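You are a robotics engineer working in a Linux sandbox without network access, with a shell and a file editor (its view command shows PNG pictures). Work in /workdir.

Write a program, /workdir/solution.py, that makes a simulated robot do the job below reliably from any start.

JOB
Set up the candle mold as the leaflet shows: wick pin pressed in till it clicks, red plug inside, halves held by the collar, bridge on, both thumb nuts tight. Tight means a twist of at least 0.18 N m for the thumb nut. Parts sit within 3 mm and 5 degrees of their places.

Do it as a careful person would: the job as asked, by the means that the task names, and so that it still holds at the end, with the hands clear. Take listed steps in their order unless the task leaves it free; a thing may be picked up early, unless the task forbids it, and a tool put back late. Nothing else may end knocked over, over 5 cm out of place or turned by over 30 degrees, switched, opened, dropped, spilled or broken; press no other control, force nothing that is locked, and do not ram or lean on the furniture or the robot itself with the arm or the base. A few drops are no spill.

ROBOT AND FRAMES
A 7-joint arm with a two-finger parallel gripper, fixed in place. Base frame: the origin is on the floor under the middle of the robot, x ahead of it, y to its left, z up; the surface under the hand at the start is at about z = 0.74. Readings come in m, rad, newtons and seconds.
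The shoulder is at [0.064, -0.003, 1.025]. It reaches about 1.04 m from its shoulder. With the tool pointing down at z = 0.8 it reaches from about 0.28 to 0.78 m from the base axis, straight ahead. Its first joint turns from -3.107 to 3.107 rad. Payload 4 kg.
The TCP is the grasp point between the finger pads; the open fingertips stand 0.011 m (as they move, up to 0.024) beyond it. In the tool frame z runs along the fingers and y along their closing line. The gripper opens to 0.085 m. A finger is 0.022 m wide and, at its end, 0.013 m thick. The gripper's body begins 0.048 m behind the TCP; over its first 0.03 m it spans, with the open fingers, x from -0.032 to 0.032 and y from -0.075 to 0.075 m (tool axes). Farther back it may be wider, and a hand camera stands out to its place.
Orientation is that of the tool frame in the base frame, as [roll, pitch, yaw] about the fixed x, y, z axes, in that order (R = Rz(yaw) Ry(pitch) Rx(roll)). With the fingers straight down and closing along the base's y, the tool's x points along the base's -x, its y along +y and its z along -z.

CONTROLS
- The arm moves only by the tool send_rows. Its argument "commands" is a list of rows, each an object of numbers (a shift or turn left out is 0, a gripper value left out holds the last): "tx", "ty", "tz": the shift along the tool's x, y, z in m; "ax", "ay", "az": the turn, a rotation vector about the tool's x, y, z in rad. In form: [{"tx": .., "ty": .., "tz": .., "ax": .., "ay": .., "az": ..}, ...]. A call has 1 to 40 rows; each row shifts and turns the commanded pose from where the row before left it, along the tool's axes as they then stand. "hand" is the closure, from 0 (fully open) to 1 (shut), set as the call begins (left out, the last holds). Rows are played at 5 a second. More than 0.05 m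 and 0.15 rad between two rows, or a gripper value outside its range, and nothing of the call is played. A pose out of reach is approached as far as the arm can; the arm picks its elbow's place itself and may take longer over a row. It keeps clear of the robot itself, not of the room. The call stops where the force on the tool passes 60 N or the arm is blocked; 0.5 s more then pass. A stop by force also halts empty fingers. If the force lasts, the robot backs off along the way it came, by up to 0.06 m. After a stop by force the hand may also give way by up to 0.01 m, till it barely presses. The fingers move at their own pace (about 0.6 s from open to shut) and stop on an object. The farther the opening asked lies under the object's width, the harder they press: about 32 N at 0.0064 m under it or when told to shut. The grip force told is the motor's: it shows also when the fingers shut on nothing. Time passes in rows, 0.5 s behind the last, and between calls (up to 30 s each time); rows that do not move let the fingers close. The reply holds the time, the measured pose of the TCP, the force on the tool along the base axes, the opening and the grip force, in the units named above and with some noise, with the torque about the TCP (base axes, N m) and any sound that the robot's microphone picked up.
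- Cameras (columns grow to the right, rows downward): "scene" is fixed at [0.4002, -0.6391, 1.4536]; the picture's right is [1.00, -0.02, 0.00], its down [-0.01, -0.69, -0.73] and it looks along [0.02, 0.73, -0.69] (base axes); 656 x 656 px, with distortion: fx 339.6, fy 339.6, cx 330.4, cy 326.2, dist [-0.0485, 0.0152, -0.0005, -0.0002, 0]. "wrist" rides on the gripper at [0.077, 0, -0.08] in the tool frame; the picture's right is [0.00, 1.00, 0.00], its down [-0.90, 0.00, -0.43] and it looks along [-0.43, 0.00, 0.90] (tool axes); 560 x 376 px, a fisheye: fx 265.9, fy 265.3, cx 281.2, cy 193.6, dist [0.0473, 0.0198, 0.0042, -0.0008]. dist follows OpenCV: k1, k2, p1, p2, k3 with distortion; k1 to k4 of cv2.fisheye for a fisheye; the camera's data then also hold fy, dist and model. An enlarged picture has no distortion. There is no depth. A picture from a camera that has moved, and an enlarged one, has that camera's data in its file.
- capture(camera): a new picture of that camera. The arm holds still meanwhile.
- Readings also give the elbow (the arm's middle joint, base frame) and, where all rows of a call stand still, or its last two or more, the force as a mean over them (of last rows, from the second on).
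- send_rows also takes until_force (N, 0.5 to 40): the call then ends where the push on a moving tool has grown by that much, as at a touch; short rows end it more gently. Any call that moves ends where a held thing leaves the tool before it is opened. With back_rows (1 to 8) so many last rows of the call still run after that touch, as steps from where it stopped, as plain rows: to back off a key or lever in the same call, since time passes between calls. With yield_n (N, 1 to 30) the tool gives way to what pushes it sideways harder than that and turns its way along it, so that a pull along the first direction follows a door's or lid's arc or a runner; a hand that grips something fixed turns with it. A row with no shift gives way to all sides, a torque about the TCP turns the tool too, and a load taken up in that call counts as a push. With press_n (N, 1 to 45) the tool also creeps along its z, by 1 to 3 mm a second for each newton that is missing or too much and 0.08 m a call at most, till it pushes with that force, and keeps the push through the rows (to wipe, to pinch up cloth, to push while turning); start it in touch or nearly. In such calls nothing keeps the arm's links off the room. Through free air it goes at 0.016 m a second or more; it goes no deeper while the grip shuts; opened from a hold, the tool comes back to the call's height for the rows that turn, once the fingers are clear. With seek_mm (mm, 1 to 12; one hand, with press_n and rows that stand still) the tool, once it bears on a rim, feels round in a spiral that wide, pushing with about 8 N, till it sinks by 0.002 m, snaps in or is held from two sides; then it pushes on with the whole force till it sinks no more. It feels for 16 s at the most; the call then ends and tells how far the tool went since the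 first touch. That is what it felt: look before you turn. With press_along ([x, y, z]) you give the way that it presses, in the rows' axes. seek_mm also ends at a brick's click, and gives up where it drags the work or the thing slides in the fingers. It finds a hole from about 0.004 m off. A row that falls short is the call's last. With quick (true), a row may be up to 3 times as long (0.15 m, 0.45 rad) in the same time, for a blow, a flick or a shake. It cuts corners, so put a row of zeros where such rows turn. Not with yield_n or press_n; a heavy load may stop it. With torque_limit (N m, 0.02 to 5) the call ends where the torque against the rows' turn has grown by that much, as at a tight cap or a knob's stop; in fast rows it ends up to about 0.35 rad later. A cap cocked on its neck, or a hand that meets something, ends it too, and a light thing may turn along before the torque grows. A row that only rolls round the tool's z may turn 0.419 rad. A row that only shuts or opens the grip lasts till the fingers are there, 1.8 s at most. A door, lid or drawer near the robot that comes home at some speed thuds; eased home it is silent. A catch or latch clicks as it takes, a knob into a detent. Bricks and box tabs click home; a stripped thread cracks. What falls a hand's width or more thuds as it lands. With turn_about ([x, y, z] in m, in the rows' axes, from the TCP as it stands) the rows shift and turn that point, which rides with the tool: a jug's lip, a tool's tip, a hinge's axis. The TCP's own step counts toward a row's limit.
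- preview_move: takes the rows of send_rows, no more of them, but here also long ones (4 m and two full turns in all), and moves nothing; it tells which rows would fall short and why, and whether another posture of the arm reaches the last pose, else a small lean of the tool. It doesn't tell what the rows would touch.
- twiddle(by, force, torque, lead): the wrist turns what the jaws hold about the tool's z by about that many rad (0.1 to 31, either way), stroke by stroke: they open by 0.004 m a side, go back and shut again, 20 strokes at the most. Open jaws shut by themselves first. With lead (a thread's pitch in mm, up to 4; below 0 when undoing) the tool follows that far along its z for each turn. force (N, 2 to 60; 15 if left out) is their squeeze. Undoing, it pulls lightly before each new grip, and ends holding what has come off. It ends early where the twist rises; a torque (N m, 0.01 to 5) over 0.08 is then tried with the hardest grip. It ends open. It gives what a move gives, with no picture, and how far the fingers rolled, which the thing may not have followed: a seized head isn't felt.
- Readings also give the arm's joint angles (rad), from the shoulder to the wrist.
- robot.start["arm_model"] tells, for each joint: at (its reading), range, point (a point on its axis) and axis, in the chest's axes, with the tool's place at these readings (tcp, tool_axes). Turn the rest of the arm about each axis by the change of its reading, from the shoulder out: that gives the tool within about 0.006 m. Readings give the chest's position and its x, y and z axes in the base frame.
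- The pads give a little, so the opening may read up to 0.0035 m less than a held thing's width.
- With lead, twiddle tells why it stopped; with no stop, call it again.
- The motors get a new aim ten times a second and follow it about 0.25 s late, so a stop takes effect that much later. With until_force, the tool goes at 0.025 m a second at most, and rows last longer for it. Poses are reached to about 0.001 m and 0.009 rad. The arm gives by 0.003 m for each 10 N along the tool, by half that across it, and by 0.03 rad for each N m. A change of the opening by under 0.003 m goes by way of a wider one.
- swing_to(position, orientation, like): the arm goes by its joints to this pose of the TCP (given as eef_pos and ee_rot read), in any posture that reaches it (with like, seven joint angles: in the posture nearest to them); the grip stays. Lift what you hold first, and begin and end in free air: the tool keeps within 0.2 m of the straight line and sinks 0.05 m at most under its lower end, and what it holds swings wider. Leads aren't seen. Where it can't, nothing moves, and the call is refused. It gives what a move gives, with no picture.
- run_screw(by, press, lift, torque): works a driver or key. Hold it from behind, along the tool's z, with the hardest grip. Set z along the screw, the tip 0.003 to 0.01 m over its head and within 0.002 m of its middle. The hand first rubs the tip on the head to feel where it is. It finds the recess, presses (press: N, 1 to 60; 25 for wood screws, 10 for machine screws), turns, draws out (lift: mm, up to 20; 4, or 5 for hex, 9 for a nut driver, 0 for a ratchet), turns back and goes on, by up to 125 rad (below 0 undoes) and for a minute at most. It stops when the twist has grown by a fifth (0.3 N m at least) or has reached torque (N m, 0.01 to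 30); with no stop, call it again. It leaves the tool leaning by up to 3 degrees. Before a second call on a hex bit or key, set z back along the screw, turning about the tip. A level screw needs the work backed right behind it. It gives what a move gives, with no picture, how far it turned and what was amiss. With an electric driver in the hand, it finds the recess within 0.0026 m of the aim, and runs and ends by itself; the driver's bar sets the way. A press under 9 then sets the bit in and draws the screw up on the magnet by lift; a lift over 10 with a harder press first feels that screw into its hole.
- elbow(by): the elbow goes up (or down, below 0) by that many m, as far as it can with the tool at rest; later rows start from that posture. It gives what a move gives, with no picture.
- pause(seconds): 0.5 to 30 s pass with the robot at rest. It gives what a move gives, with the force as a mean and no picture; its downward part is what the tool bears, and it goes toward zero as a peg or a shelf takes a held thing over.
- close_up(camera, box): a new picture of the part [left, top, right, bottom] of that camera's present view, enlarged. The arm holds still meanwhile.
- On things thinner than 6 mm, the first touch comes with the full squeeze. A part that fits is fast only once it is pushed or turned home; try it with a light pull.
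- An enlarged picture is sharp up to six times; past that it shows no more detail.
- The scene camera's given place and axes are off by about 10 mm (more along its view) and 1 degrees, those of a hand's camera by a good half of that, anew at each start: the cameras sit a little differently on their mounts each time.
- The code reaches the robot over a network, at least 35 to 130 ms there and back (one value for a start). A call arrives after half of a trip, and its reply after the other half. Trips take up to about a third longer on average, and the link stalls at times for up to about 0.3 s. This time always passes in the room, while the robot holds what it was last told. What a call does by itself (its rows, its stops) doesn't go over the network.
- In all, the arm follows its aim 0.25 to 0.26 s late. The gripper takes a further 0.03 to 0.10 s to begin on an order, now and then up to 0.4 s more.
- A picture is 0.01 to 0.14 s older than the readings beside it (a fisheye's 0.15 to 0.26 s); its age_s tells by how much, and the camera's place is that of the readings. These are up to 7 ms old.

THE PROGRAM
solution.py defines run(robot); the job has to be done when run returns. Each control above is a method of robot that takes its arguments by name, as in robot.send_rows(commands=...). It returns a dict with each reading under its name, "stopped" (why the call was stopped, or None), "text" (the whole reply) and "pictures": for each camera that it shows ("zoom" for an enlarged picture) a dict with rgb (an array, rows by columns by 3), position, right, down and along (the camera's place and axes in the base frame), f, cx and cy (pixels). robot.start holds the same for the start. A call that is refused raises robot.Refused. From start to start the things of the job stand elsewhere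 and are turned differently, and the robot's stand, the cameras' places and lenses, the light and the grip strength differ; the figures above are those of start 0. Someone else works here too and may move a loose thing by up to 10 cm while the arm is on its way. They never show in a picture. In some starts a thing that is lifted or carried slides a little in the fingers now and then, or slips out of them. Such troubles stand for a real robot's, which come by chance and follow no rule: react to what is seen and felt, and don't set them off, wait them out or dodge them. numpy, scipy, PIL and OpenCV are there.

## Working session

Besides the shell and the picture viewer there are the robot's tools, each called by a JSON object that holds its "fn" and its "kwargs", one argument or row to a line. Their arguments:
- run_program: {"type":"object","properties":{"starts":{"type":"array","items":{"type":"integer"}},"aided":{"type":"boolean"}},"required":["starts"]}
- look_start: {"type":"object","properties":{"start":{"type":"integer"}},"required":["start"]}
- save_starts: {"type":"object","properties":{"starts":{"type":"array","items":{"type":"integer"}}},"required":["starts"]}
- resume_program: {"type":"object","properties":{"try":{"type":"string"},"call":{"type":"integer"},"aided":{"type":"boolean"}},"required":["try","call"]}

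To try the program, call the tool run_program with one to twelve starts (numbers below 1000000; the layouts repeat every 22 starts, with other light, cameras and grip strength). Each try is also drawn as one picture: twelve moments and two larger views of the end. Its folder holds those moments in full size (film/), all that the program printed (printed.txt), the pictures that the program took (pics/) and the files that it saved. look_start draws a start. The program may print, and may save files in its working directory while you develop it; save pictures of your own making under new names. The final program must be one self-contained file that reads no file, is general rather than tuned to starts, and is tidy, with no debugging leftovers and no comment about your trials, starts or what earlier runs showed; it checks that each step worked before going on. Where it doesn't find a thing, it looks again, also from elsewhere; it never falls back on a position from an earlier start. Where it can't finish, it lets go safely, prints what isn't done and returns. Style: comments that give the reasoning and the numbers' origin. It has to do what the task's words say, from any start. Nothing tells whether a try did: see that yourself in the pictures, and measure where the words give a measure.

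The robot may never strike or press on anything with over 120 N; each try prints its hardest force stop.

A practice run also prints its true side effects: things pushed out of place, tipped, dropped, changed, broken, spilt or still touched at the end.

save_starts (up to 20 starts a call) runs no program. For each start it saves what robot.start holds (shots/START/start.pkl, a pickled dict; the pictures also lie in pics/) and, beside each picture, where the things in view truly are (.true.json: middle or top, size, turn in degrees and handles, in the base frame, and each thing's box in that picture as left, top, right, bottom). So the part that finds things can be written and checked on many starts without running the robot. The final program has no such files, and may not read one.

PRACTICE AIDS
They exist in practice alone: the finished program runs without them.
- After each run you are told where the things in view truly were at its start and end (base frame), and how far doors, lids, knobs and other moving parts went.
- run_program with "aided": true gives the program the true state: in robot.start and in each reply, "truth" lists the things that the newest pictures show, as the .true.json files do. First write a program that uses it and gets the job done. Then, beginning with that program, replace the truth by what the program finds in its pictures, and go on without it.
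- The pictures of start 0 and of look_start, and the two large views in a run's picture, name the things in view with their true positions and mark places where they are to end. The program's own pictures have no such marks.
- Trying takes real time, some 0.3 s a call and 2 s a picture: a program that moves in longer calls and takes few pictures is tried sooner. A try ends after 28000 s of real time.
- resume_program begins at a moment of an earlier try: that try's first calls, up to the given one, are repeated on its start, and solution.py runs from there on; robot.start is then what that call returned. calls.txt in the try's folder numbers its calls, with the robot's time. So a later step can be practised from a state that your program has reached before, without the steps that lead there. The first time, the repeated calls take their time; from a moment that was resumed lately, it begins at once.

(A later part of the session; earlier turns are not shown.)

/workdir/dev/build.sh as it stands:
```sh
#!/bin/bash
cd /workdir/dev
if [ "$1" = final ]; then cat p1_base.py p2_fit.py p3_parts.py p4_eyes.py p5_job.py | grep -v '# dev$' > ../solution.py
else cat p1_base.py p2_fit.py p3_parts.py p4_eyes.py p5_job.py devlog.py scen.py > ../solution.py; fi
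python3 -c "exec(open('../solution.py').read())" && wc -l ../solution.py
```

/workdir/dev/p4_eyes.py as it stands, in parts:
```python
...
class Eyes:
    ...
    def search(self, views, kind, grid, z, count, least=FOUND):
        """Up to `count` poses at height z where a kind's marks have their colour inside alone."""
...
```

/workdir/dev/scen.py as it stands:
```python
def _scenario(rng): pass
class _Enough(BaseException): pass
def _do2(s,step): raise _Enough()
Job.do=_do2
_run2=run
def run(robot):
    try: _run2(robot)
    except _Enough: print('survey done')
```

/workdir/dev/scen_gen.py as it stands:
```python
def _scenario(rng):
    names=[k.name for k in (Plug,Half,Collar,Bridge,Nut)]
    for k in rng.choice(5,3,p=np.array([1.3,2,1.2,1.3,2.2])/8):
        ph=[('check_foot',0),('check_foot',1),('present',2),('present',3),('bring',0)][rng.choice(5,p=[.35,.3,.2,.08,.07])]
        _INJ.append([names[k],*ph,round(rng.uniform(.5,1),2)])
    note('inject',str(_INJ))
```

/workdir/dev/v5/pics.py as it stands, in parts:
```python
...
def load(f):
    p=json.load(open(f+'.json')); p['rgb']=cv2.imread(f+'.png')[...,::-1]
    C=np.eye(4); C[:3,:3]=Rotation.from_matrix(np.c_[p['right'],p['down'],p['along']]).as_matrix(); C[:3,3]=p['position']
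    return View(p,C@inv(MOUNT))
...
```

View /workdir/runs/042_start182/film.png

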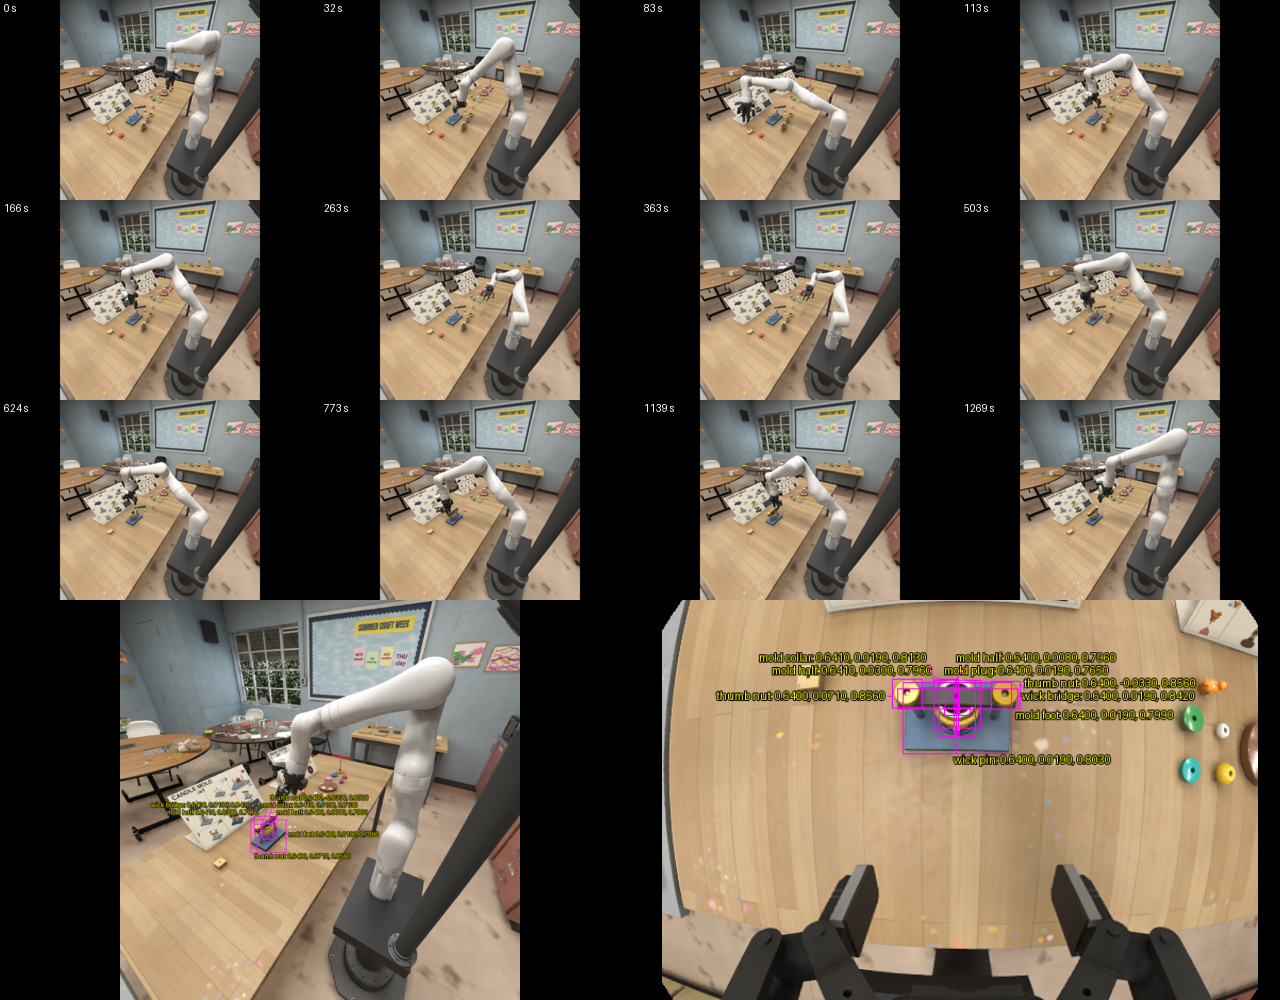

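{"fn": "run_program", "kwargs": {
  "starts": [194,195,196,197,198,199,200,201,202,203,204,205]
}}

```text
start 194: the program ran to its end; ended at 1009 s after 370 calls; force stops 0; side effects: none; picture: runs/043_start194/film.png
truly, at the start (base frame, m): mold plug middle [0.46, 0.132, 0.749], turned 121.0 degrees; mold half middle [0.651, 0.325, 0.78], turned 147.0 degrees; mold half middle [0.639, 0.229, 0.78], turned -23.0 degrees; mold collar middle [0.513, -0.055, 0.749], turned -56.0 degrees; wick bridge middle [0.705, -0.126, 0.746], turned 33.0 degrees; wick pin middle [0.708, 0.256, 0.804], turned 180.0 degrees; thumb nut middle [0.509, -0.239, 0.748], turned -136.0 degrees; thumb nut middle [0.642, -0.311, 0.748], turned 80.0 degrees; mold foot middle [0.64, 0.02, 0.799], turned -90.0 degrees
truly, at the end (base frame, m): mold plug middle [0.64, 0.019, 0.765], turned 104.0 degrees; mold half middle [0.64, 0.008, 0.796], turned -89.0 degrees; mold half middle [0.64, 0.031, 0.796], turned 91.0 degrees; mold collar middle [0.64, 0.019, 0.813], turned -87.0 degrees; wick bridge middle [0.641, 0.019, 0.842], turned 90.0 degrees; wick pin middle [0.64, 0.019, 0.802], turned 140.0 degrees; thumb nut middle [0.64, 0.072, 0.856], turned -159.0 degrees; thumb nut middle [0.64, -0.032, 0.856], turned 26.0 degrees; mold foot middle [0.64, 0.02, 0.799], turned -90.0 degrees
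The mold is set up.

start 195: the program ran to its end; ended at 922 s after 377 calls; force stops 0; side effects: none; picture: runs/043_start195/film.png
truly, at the start (base frame, m): mold plug middle [0.607, 0.219, 0.749], turned 22.0 degrees; mold half middle [0.517, 0.191, 0.78], turned -136.0 degrees; mold half middle [0.473, 0.101, 0.78], turned -38.0 degrees; mold collar middle [0.539, -0.126, 0.749], turned 34.0 degrees; wick bridge middle [0.676, -0.098, 0.746], turned 159.0 degrees; wick pin middle [0.708, 0.306, 0.804], turned 180.0 degrees; thumb nut middle [0.521, -0.242, 0.748], turned 64.0 degrees; thumb nut middle [0.685, -0.199, 0.748], turned 33.0 degrees; mold foot middle [0.64, 0.07, 0.799], turned -90.0 degrees
truly, at the end (base frame, m): mold plug middle [0.64, 0.07, 0.765], turned 14.0 degrees; mold half middle [0.64, 0.059, 0.796], turned -90.0 degrees; mold half middle [0.64, 0.082, 0.796], turned 90.0 degrees; mold collar middle [0.64, 0.07, 0.813], turned 54.0 degrees; wick bridge middle [0.641, 0.07, 0.842], turned -90.0 degrees; wick pin middle [0.64, 0.07, 0.803], turned 160.0 degrees; thumb nut middle [0.64, 0.122, 0.856], turned 75.0 degrees; thumb nut middle [0.64, 0.018, 0.856], turned 24.0 degrees; mold foot middle [0.64, 0.07, 0.799], turned -90.0 degrees
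The mold is set up.

start 196: the program ran to its end; ended at 914 s after 379 calls; force stops 0; side effects: none; picture: runs/043_start196/film.png
truly, at the start (base frame, m): mold plug middle [0.446, 0.465, 0.749], turned -51.0 degrees; mold half middle [0.493, 0.377, 0.78], turned 27.0 degrees; mold half middle [0.535, 0.212, 0.78], turned 12.0 degrees; mold collar middle [0.604, 0.13, 0.749], turned -91.0 degrees; wick bridge middle [0.71, 0.124, 0.746], turned 75.0 degrees; wick pin middle [0.709, 0.556, 0.804], turned 180.0 degrees; thumb nut middle [0.587, 0.058, 0.748], turned 129.0 degrees; thumb nut middle [0.53, 0.036, 0.748], turned -63.0 degrees; clay ball bead middle [0.58, -0.17, 0.755], turned -70.0 degrees; clay wheel bead middle [0.58, -0.085, 0.748], turned -70.0 degrees; totem foot middle [0.63, -0.3, 0.761], turned -90.0 degrees; clay barrel bead middle [0.66, -0.17, 0.749], turned -70.0 degrees; clay bowl bead middle [0.67, -0.085, 0.751], turned -70.0 degrees; clay bird middle [0.735, -0.13, 0.763], turned -90.0 degrees; clay block bead middle [0.58, -0.43, 0.75], turned -70.0 degrees; clay flower bead middle [0.69, -0.42, 0.748], turned -70.0 degrees
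truly, at the end (base frame, m): mold plug middle [0.64, 0.319, 0.765], turned -92.0 degrees; mold half middle [0.64, 0.332, 0.796], turned 90.0 degrees; mold half middle [0.64, 0.308, 0.796], turned -90.0 degrees; mold collar middle [0.64, 0.32, 0.813], turned -91.0 degrees; wick bridge middle [0.639, 0.32, 0.842], turned 90.0 degrees; wick pin middle [0.64, 0.32, 0.803], turned -170.0 degrees; thumb nut middle [0.64, 0.372, 0.856], turned 120.0 degrees; thumb nut middle [0.64, 0.268, 0.856], turned -71.0 degrees; mold foot middle [0.64, 0.32, 0.799], turned -90.0 degrees; clay wheel bead middle [0.58, -0.085, 0.748], turned -70.0 degrees
The mold is set up.

start 197: the program ran to its end; ended at 1009 s after 435 calls; force stops 0; side effects: none; picture: runs/043_start197/film.png
truly, at the start (base frame, m): mold plug middle [0.503, 0.175, 0.749], turned -28.0 degrees; mold half middle [0.713, 0.283, 0.78], turned 51.0 degrees; mold half middle [0.773, 0.125, 0.78], turned 56.0 degrees; mold collar middle [0.623, -0.017, 0.749], turned -99.0 degrees; wick bridge middle [0.755, -0.13, 0.746], turned -91.0 degrees; wick pin middle [0.708, 0.356, 0.804], turned -180.0 degrees; thumb nut middle [0.542, -0.089, 0.748], turned 73.0 degrees; thumb nut middle [0.492, -0.015, 0.748], turned 55.0 degrees; mold foot middle [0.64, 0.12, 0.799], turned -90.0 degrees
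truly, at the end (base frame, m): mold plug middle [0.64, 0.12, 0.765], turned -47.0 degrees; mold half middle [0.64, 0.132, 0.796], turned 90.0 degrees; mold half middle [0.64, 0.109, 0.796], turned -90.0 degrees; mold collar middle [0.64, 0.12, 0.813], turned -47.0 degrees; wick bridge middle [0.64, 0.119, 0.842], turned -90.0 degrees; wick pin middle [0.64, 0.12, 0.802], turned 150.0 degrees; thumb nut middle [0.64, 0.068, 0.856], turned 61.0 degrees; thumb nut middle [0.64, 0.172, 0.856], turned 28.0 degrees; mold foot middle [0.64, 0.12, 0.799], turned -90.0 degrees
slide the collar on: the collar isn't where it was
The mold is set up.

start 198: the program ran to its end; ended at 992 s after 404 calls; force stops 0; side effects: none; picture: runs/043_start198/film.png
truly, at the start (base frame, m): mold plug middle [0.532, 0.199, 0.749], turned 171.0 degrees; mold half middle [0.62, 0.33, 0.78], turned -43.0 degrees; mold half middle [0.497, 0.281, 0.78], turned 31.0 degrees; mold collar middle [0.571, 0.121, 0.749], turned 116.0 degrees; wick bridge middle [0.693, -0.018, 0.746], turned 78.0 degrees; wick pin middle [0.758, 0.406, 0.804], turned -180.0 degrees; thumb nut middle [0.641, -0.162, 0.748], turned -24.0 degrees; thumb nut middle [0.61, -0.051, 0.748], turned -170.0 degrees
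truly, at the end (base frame, m): mold plug middle [0.69, 0.17, 0.765], turned 152.0 degrees; mold half middle [0.69, 0.181, 0.796], turned 90.0 degrees; mold half middle [0.69, 0.158, 0.796], turned -90.0 degrees; mold collar middle [0.69, 0.17, 0.813], turned 106.0 degrees; wick bridge middle [0.691, 0.17, 0.842], turned 90.0 degrees; wick pin middle [0.69, 0.17, 0.803], turned 169.0 degrees; thumb nut middle [0.69, 0.222, 0.856], turned -27.0 degrees; thumb nut middle [0.69, 0.118, 0.856], turned -171.0 degrees; mold foot middle [0.69, 0.17, 0.799], turned -90.0 degrees
start the second nut: the thumb nut isn't where it was
The mold is set up.

start 199: the program ran to its end; ended at 955 s after 385 calls; force stops 0; side effects: none; picture: runs/043_start199/film.png
truly, at the start (base frame, m): mold plug middle [0.542, 0.461, 0.749], turned 135.0 degrees; mold half middle [0.761, 0.403, 0.78], turned -132.0 degrees; mold half middle [0.497, 0.255, 0.78], turned -11.0 degrees; mold collar middle [0.574, 0.155, 0.749], turned -100.0 degrees; wick bridge middle [0.732, 0.043, 0.746], turned -55.0 degrees; wick pin middle [0.709, 0.556, 0.804], turned 180.0 degrees; thumb nut middle [0.583, 0.062, 0.748], turned 91.0 degrees; thumb nut middle [0.641, 0.011, 0.748], turned 124.0 degrees; mold foot middle [0.64, 0.32, 0.799], turned -90.0 degrees
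truly, at the end (base frame, m): mold plug middle [0.64, 0.32, 0.765], turned 113.0 degrees; mold half middle [0.64, 0.309, 0.796], turned -90.0 degrees; mold half middle [0.641, 0.332, 0.796], turned 90.0 degrees; mold collar middle [0.64, 0.32, 0.813], turned -100.0 degrees; wick bridge middle [0.641, 0.32, 0.842], turned -90.0 degrees; wick pin middle [0.64, 0.32, 0.803], turned -169.0 degrees; thumb nut middle [0.64, 0.372, 0.856], turned 91.0 degrees; thumb nut middle [0.641, 0.268, 0.856], turned 130.0 degrees; mold foot middle [0.64, 0.32, 0.799], turned -90.0 degrees; clay wheel bead middle [0.58, -0.085, 0.748], turned -70.0 degrees
The mold is set up.

start 200: the program ran to its end; ended at 1275 s after 574 calls; force stops 0; side effects: none; picture: runs/043_start200/film.png
truly, at the start (base frame, m): mold plug middle [0.519, 0.32, 0.749], turned 5.0 degrees; mold half middle [0.767, 0.277, 0.78], turned 7.0 degrees; mold half middle [0.496, 0.427, 0.78], turned 174.0 degrees; mold collar middle [0.521, 0.144, 0.749], turned -87.0 degrees; wick bridge middle [0.74, 0.087, 0.746], turned 160.0 degrees; wick pin middle [0.708, 0.456, 0.804], turned -180.0 degrees; thumb nut middle [0.54, 0.003, 0.748], turned -38.0 degrees; thumb nut middle [0.62, -0.027, 0.748], turned -89.0 degrees; mold foot middle [0.64, 0.22, 0.799], turned -90.0 degrees
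truly, at the end (base frame, m): mold plug middle [0.64, 0.22, 0.765], turned -31.0 degrees; mold half middle [0.64, 0.209, 0.796], turned -89.0 degrees; mold half middle [0.64, 0.232, 0.796], turned 91.0 degrees; mold collar middle [0.64, 0.22, 0.813], turned -116.0 degrees; wick bridge middle [0.64, 0.219, 0.842], turned -90.0 degrees; wick pin middle [0.64, 0.22, 0.803], turned 161.0 degrees; thumb nut middle [0.64, 0.168, 0.856], turned -57.0 degrees; thumb nut middle [0.639, 0.272, 0.856], turned -103.0 degrees; mold foot middle [0.64, 0.22, 0.799], turned -89.0 degrees; clay wheel bead middle [0.58, -0.185, 0.748], turned -70.0 degrees
put the plug on: the red plug slipped out of the fingers
lay the bridge on: the bridge slipped out of the fingers
lay the bridge on: the arm didn't get there
The mold is set up.

start 201: the program ran to its end; ended at 1756 s after 745 calls; force stops 0; side effects: none; picture: runs/043_start201/film.png
truly, at the start (base frame, m): mold plug middle [0.552, 0.412, 0.749], turned 154.0 degrees; mold half middle [0.494, 0.286, 0.78], turned 32.0 degrees; mold half middle [0.681, 0.083, 0.78], turned -134.0 degrees; mold collar middle [0.554, 0.149, 0.749], turned 159.0 degrees; wick bridge middle [0.77, 0.042, 0.746], turned -87.0 degrees; wick pin middle [0.759, 0.456, 0.804], turned 180.0 degrees; thumb nut middle [0.643, -0.007, 0.748], turned -54.0 degrees; thumb nut middle [0.702, -0.057, 0.748], turned -157.0 degrees; clay wheel bead middle [0.63, -0.185, 0.748], turned -70.0 degrees; clay ball bead middle [0.63, -0.27, 0.755], turned -70.0 degrees; clay bowl bead middle [0.72, -0.185, 0.751], turned -70.0 degrees; mold foot middle [0.69, 0.22, 0.799], turned -90.0 degrees; clay barrel bead middle [0.71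, -0.27, 0.749], turned -70.0 degrees
truly, at the end (base frame, m): mold plug middle [0.691, 0.219, 0.765], turned 113.0 degrees; mold half middle [0.69, 0.208, 0.796], turned -90.0 degrees; mold half middle [0.691, 0.231, 0.796], turned 90.0 degrees; mold collar middle [0.69, 0.22, 0.813], turned 148.0 degrees; wick bridge middle [0.691, 0.22, 0.842], turned -91.0 degrees; wick pin middle [0.69, 0.22, 0.803], turned -171.0 degrees; thumb nut middle [0.69, 0.272, 0.856], turned -84.0 degrees; thumb nut middle [0.69, 0.168, 0.856], turned -97.0 degrees; mold foot middle [0.69, 0.22, 0.799], turned -90.0 degrees
press the pin in: the wick pin slipped out of the fingers
start the first nut: the thumb nut slipped out of the fingers
start the second nut: the thumb nut slipped out of the fingers
start the second nut: the thumb nut slipped out of the fingers
start the second nut: the thumb nut slipped out of the fingers
The mold is set up.

start 202: the program ran to its end; ended at 1059 s after 455 calls; force stops 0; side effects: none; picture: runs/043_start202/film.png
truly, at the start (base frame, m): mold plug middle [0.625, 0.286, 0.749], turned 128.0 degrees; mold half middle [0.861, 0.322, 0.78], turned -104.0 degrees; mold half middle [0.636, 0.146, 0.78], turned 152.0 degrees; mold collar middle [0.562, 0.003, 0.749], turned -15.0 degrees; wick bridge middle [0.763, -0.125, 0.746], turned -1.0 degrees; wick pin middle [0.809, 0.356, 0.804], turned 180.0 degrees; thumb nut middle [0.6, -0.083, 0.748], turned 32.0 degrees; thumb nut middle [0.601, -0.173, 0.748], turned -80.0 degrees
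truly, at the end (base frame, m): mold plug middle [0.739, 0.12, 0.765], turned 107.0 degrees; mold half middle [0.739, 0.109, 0.796], turned -90.0 degrees; mold half middle [0.74, 0.132, 0.796], turned 90.0 degrees; mold collar middle [0.74, 0.12, 0.813], turned -5.0 degrees; wick bridge middle [0.74, 0.12, 0.842], turned 90.0 degrees; wick pin middle [0.74, 0.12, 0.803], turned -170.0 degrees; thumb nut middle [0.739, 0.172, 0.856], turned 58.0 degrees; thumb nut middle [0.74, 0.068, 0.856], turned -78.0 degrees; mold foot middle [0.74, 0.12, 0.799], turned -90.0 degrees
start the first nut: the thumb nut slipped out of the fingers
The mold is set up.

start 203: the program ran to its end; ended at 952 s after 402 calls; force stops 0; side effects: none; picture: runs/043_start203/film.png
truly, at the start (base frame, m): mold plug middle [0.565, 0.315, 0.749], turned 2.0 degrees; mold half middle [0.663, 0.315, 0.78], turned -106.0 degrees; mold half middle [0.549, 0.154, 0.78], turned -177.0 degrees; mold collar middle [0.539, 0.071, 0.749], turned -14.0 degrees; wick bridge middle [0.737, -0.037, 0.746], turned 122.0 degrees; wick pin middle [0.759, 0.406, 0.804], turned 180.0 degrees; thumb nut middle [0.634, -0.074, 0.748], turned 40.0 degrees; thumb nut middle [0.636, -0.135, 0.748], turned 12.0 degrees; clay wheel bead middle [0.63, -0.235, 0.748], turned -70.0 degrees; clay ball bead middle [0.63, -0.32, 0.755], turned -70.0 degrees
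truly, at the end (base frame, m): mold plug middle [0.69, 0.17, 0.765], turned -40.0 degrees; mold half middle [0.69, 0.182, 0.796], turned 90.0 degrees; mold half middle [0.69, 0.159, 0.796], turned -90.0 degrees; mold collar middle [0.69, 0.17, 0.813], turned -43.0 degrees; wick bridge middle [0.69, 0.169, 0.842], turned 90.0 degrees; wick pin middle [0.69, 0.17, 0.803], turned 172.0 degrees; thumb nut middle [0.69, 0.118, 0.856], turned 28.0 degrees; thumb nut middle [0.69, 0.222, 0.856], turned 1.0 degrees; mold foot middle [0.69, 0.17, 0.799], turned -90.0 degrees
The mold is set up.

start 204: the program ran to its end; ended at 917 s after 390 calls; force stops 0; side effects: none; picture: runs/043_start204/film.png
truly, at the start (base frame, m): mold plug middle [0.597, 0.23, 0.749], turned 171.0 degrees; mold half middle [0.472, 0.074, 0.78], turned -29.0 degrees; mold half middle [0.494, -0.029, 0.78], turned -172.0 degrees; mold collar middle [0.531, -0.119, 0.749], turned 102.0 degrees; wick bridge middle [0.72, -0.165, 0.746], turned 47.0 degrees; wick pin middle [0.708, 0.256, 0.804], turned 180.0 degrees; thumb nut middle [0.628, -0.14, 0.748], turned 121.0 degrees; thumb nut middle [0.582, -0.248, 0.748], turned 151.0 degrees; mold foot middle [0.64, 0.02, 0.799], turned -90.0 degrees
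truly, at the end (base frame, m): mold plug middle [0.64, 0.02, 0.765], turned 139.0 degrees; mold half middle [0.64, 0.032, 0.796], turned 91.0 degrees; mold half middle [0.641, 0.009, 0.796], turned -89.0 degrees; mold collar middle [0.64, 0.021, 0.813], turned 92.0 degrees; wick bridge middle [0.639, 0.02, 0.842], turned 90.0 degrees; wick pin middle [0.64, 0.02, 0.802], turned 141.0 degrees; thumb nut middle [0.64, -0.032, 0.856], turned 101.0 degrees; thumb nut middle [0.64, 0.072, 0.856], turned 136.0 degrees; mold foot middle [0.64, 0.02, 0.799], turned -90.0 degrees
The mold is set up.

start 205: the program ran to its end; ended at 1176 s after 507 calls; force stops 0; side effects: none; picture: runs/043_start205/film.png
truly, at the start (base frame, m): mold plug middle [0.562, 0.386, 0.749], turned 123.0 degrees; mold half middle [0.548, 0.464, 0.78], turned 51.0 degrees; mold half middle [0.624, 0.319, 0.78], turned -118.0 degrees; mold collar middle [0.465, 0.122, 0.749], turned -101.0 degrees; wick bridge middle [0.663, 0.012, 0.746], turned 17.0 degrees; wick pin middle [0.708, 0.406, 0.804], turned -180.0 degrees; thumb nut middle [0.541, -0.064, 0.748], turned -72.0 degrees; thumb nut middle [0.654, -0.065, 0.748], turned -147.0 degrees
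truly, at the end (base frame, m): mold plug middle [0.64, 0.17, 0.765], turned 94.0 degrees; mold half middle [0.64, 0.159, 0.796], turned -90.0 degrees; mold half middle [0.641, 0.182, 0.796], turned 90.0 degrees; mold collar middle [0.64, 0.171, 0.813], turned -130.0 degrees; wick bridge middle [0.64, 0.17, 0.842], turned 91.0 degrees; wick pin middle [0.64, 0.17, 0.802], turned 161.0 degrees; thumb nut middle [0.64, 0.118, 0.856], turned -97.0 degrees; thumb nut middle [0.64, 0.222, 0.856], turned -159.0 degrees; mold foot middle [0.64, 0.17, 0.799], turned -90.0 degrees; leaflet middle [0.882, 0.074, 0.873], turned -84.0 degrees
stand the second half: the mold half slipped out of the fingers
start the second nut: the thumb nut slipped out of the fingers
The mold is set up.
```

```bash
cd /workdir; cat runs/043_start200/printed.txt; ls runs/043_start200/film; cat dev/pics.py; python3 - <<'E'
import json,glob,re
fs=sorted(glob.glob('/workdir/runs/043_start200/pics/*.json'))
print(len(fs)); print(json.load(open(fs[50])))
for f in fs:
    j=json.load(open(f)); n=int(re.search(r'pics/(\d+)',f)[1])
    if 300<n<480: print(f.split('/')[-1][:-5],[round(x,2) for x in j['position']],[round(x,1) for x in j['along']],end='; ')
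E
```

```text
put the plug on: the red plug slipped out of the fingers
lay the bridge on: the bridge slipped out of the fingers
lay the bridge on: the arm didn't get there
The mold is set up.
00_0s.png
01_47s.png
02_100s.png
03_148s.png
04_215s.png
05_300s.png
06_372s.png
07_514s.png
08_709s.png
09_896s.png
10_1085s.png
11_1275s.png
# rebuild views from the pics folder of a run of the final build
import sys,re,glob,json,time
import numpy as np
np.set_printoptions(precision=3,suppress=True,linewidth=200)
NOTES=[]
def note(*a):
    if a[0] in SHOW: print('  ',*[x for x in a if isinstance(x,(str,float,np.floating)) or (isinstance(x,np.ndarray) and x.size<4)],flush=True)
SHOW={'traces','search'}
for f in('p1_base','p2_fit','p3_parts','p4_eyes','p5_job'): exec(open('/workdir/dev/'+f+'.py').read())
def files(d): return [f[:-5] for f in sorted(glob.glob('/workdir/runs/%s/pics/*.json'%d),key=lambda f:int(f.split('/')[-1].split('_')[0])) if 'scene' not in f][1:]
def load(f):
    p=json.load(open(f+'.json')); p['rgb']=cv2.imread(f+'.png')[...,::-1]
    C=np.eye(4); C[:3,:3]=Rotation.from_matrix(np.c_[p['right'],p['down'],p['along']]).as_matrix(); C[:3,3]=p['position']
    return View(p,C@inv(MOUNT))
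def bench(F,foot):
    j=Job.__new__(Job); e=j.eyes=Eyes.__new__(Eyes); e.mount=MOUNT
    z=[f for f in F if 'zoom' in f][:5]
    j.foot,s=e.calibrate([load(f) for f in z],foot); j.table=j.foot[2,3]-PLATE; print('calib',s)
    j.done={}; j.loose=[]; j.clutter=np.zeros((0,3)); j.first_look=None; j.unsure={}; j.misses=Counter(); j.tried=[]
    return j
def survey(j,fs):
    it=iter(fs); j.travel=lambda *a,**k:None; j.eyes.wide=lambda:load(next(it)); j.survey(j.wanted())
153
{'position': [0.511, 0.3639, 0.8492], 'right': [0.9843, 0.1762, 0.0041], 'down': [0.1572, -0.8889, 0.4302], 'along': [0.0795, -0.4229, -0.9027], 'f': 914.7, 'cx': 268.9, 'cy': 114.0, 'age_s': 0.23}
301_zoom [0.55, 0.22, 0.87] [-0.1, -0.4, -0.9]; 308_zoom [0.55, 0.22, 0.84] [-0.1, -0.4, -0.9]; 311_zoom [0.67, 0.24, 0.98] [-0.3, -0.3, -0.9]; 313_zoom [0.7, 0.27, 0.98] [-0.3, -0.3, -0.9]; 324_zoom [0.58, 0.24, 0.98] [0.0, -0.4, -0.9]; 326_zoom [0.7, 0.25, 0.98] [0.0, -0.4, -0.9]; 329_zoom [0.58, 0.32, 0.98] [-0.0, -0.4, -0.9]; 331_zoom [0.7, 0.32, 0.98] [-0.0, -0.4, -0.9]; 344_zoom [0.58, 0.32, 0.98] [-0.0, -0.4, -0.9]; 346_zoom [0.7, 0.32, 0.98] [-0.0, -0.4, -0.9]; 348_zoom [0.81, 0.07, 0.98] [-0.4, 0.1, -0.9]; 352_zoom [0.81, 0.06, 0.87] [-0.4, 0.2, -0.9]; 357_zoom [0.81, 0.06, 0.85] [-0.4, 0.2, -0.9]; 364_zoom [0.64, 0.25, 0.98] [0.0, -0.4, -0.9]; 367_zoom [0.58, 0.24, 0.98] [0.0, -0.4, -0.9]; 369_zoom [0.7, 0.24, 0.98] [-0.0, -0.4, -0.9]; 371_wrist [0.29, 0.27, 1.07] [-0.1, -0.1, -1.0]; 373_wrist [0.4, 0.13, 1.07] [-0.1, -0.0, -1.0]; 375_wrist [0.41, -0.05, 1.07] [-0.1, 0.0, -1.0]; 377_wrist [0.58, 0.03, 1.07] [-0.1, -0.0, -1.0]; 379_wrist [0.47, 0.32, 1.07] [-0.1, -0.1, -1.0]; 381_wrist [0.57, 0.45, 1.07] [-0.1, -0.1, -1.0]; 384_wrist [0.69, 0.24, 1.07] [-0.1, -0.0, -1.0]; 386_wrist [0.74, 0.01, 1.07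] [-0.1, -0.0, -1.0]; 389_zoom [0.58, 0.32, 0.98] [-0.0, -0.4, -0.9]; 391_zoom [0.7, 0.32, 0.98] [-0.0, -0.4, -0.9]; 393_zoom [0.67, -0.05, 0.95] [0.4, 0.6, -0.7]; 396_zoom [0.76, 0.02, 0.98] [-0.2, 0.4, -0.9]; 398_zoom [0.71, 0.07, 1.01] [-0.0, 0.0, -1.0]; 400_zoom [0.75, 0.14, 0.98] [-0.1, -0.4, -0.9]; 402_zoom [0.64, 0.18, 0.95] [0.5, -0.5, -0.7]; 426_zoom [0.64, 0.26, 0.98] [-0.0, -0.4, -0.9]; 430_zoom [0.58, 0.24, 0.98] [0.0, -0.4, -0.9]; 432_zoom [0.7, 0.24, 0.98] [0.0, -0.4, -0.9]; 434_wrist [0.29, 0.27, 1.07] [-0.1, -0.1, -1.0]; 436_wrist [0.4, 0.13, 1.07] [-0.1, -0.0, -1.0]; 438_wrist [0.42, -0.05, 1.07] [-0.1, 0.0, -1.0]; 440_wrist [0.58, 0.03, 1.07] [-0.1, -0.0, -1.0]; 442_wrist [0.47, 0.32, 1.07] [-0.1, -0.1, -1.0]; 444_wrist [0.57, 0.44, 1.07] [-0.1, -0.1, -1.0]; 447_wrist [0.69, 0.24, 1.07] [-0.1, -0.0, -1.0]; 449_wrist [0.74, 0.01, 1.07] [-0.1, -0.0, -1.0]; 452_zoom [0.58, 0.32, 0.98] [0.0, -0.4, -0.9]; 454_zoom [0.7, 0.32, 0.98] [0.0, -0.4, -0.9]; 456_zoom [0.44, -0.03, 0.95] [0.3, 0.7, -0.7]; 459_zoom [0.53, 0.05, 0.98] [-0.2, 0.4, -0.9]; 461_zoom [0.56, 0.12, 0.98] [-0.4, -0.1, -0.9]; 464_zoom [0.5, 0.17, 0.98] [-0.1, -0.4, -0.9]; 466_zoom [0.39, 0.19, 0.95] [0.5, -0.5, -0.7]; 468_zoom [0.41, 0.14, 0.98] [0.4, -0.2, -0.9]; 472_zoom [0.41, 0.14, 0.87] [0.4, -0.2, -0.9]; 477_zoom [0.41, 0.14, 0.85] [0.4, -0.2, -0.9]; 
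```

View /workdir/runs/043_start200/film.png

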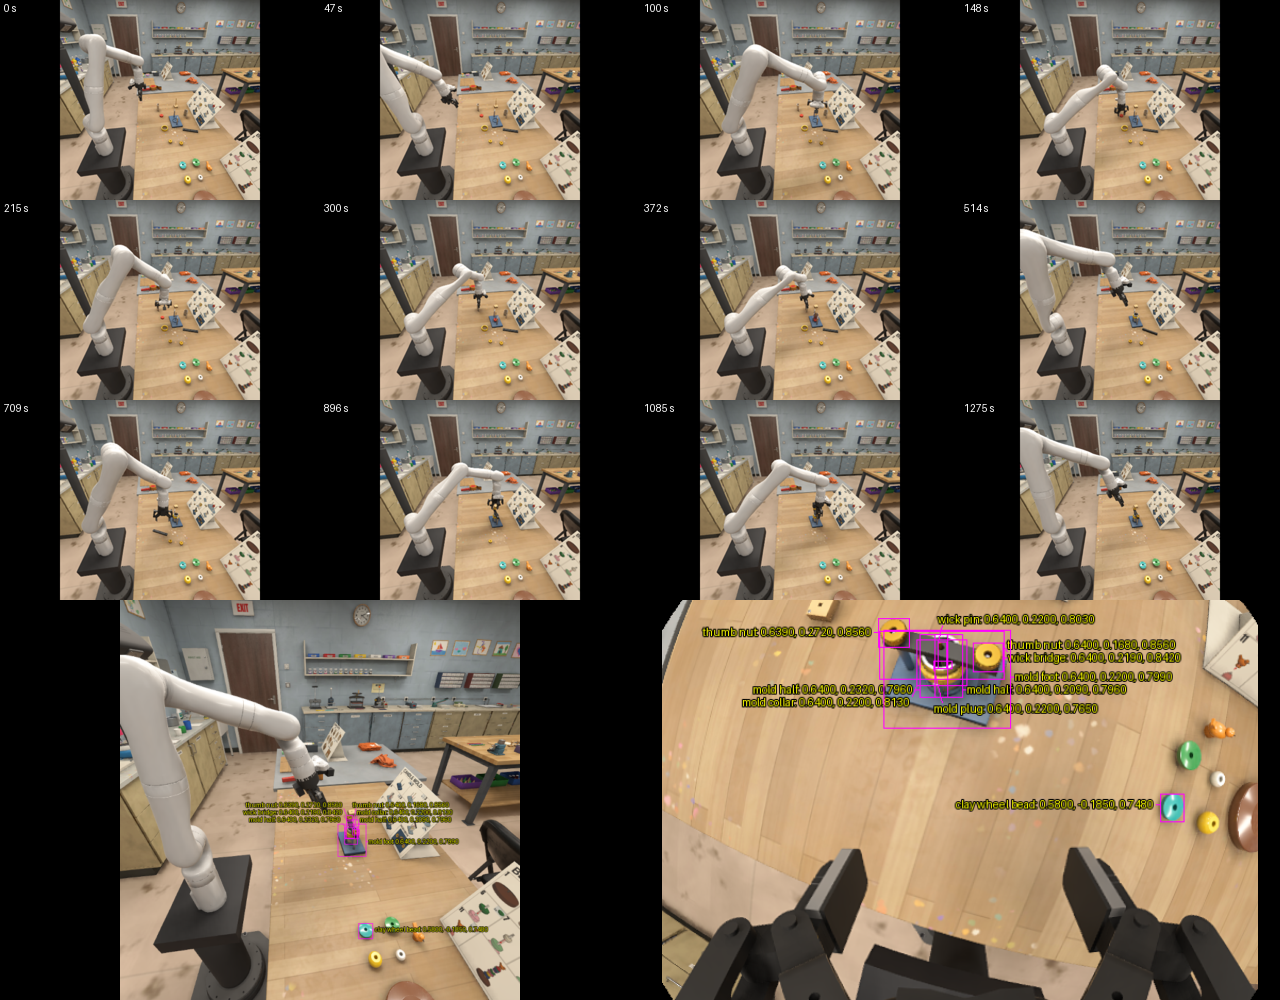

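```bash
cd /workdir/dev; cmp final_042.py ../solution.py && echo same; mkdir -p v7; cp p?_*.py v7/; cp scen_gen.py scen.py; ./build.sh
```

```text
same
1781 ../solution.py
```

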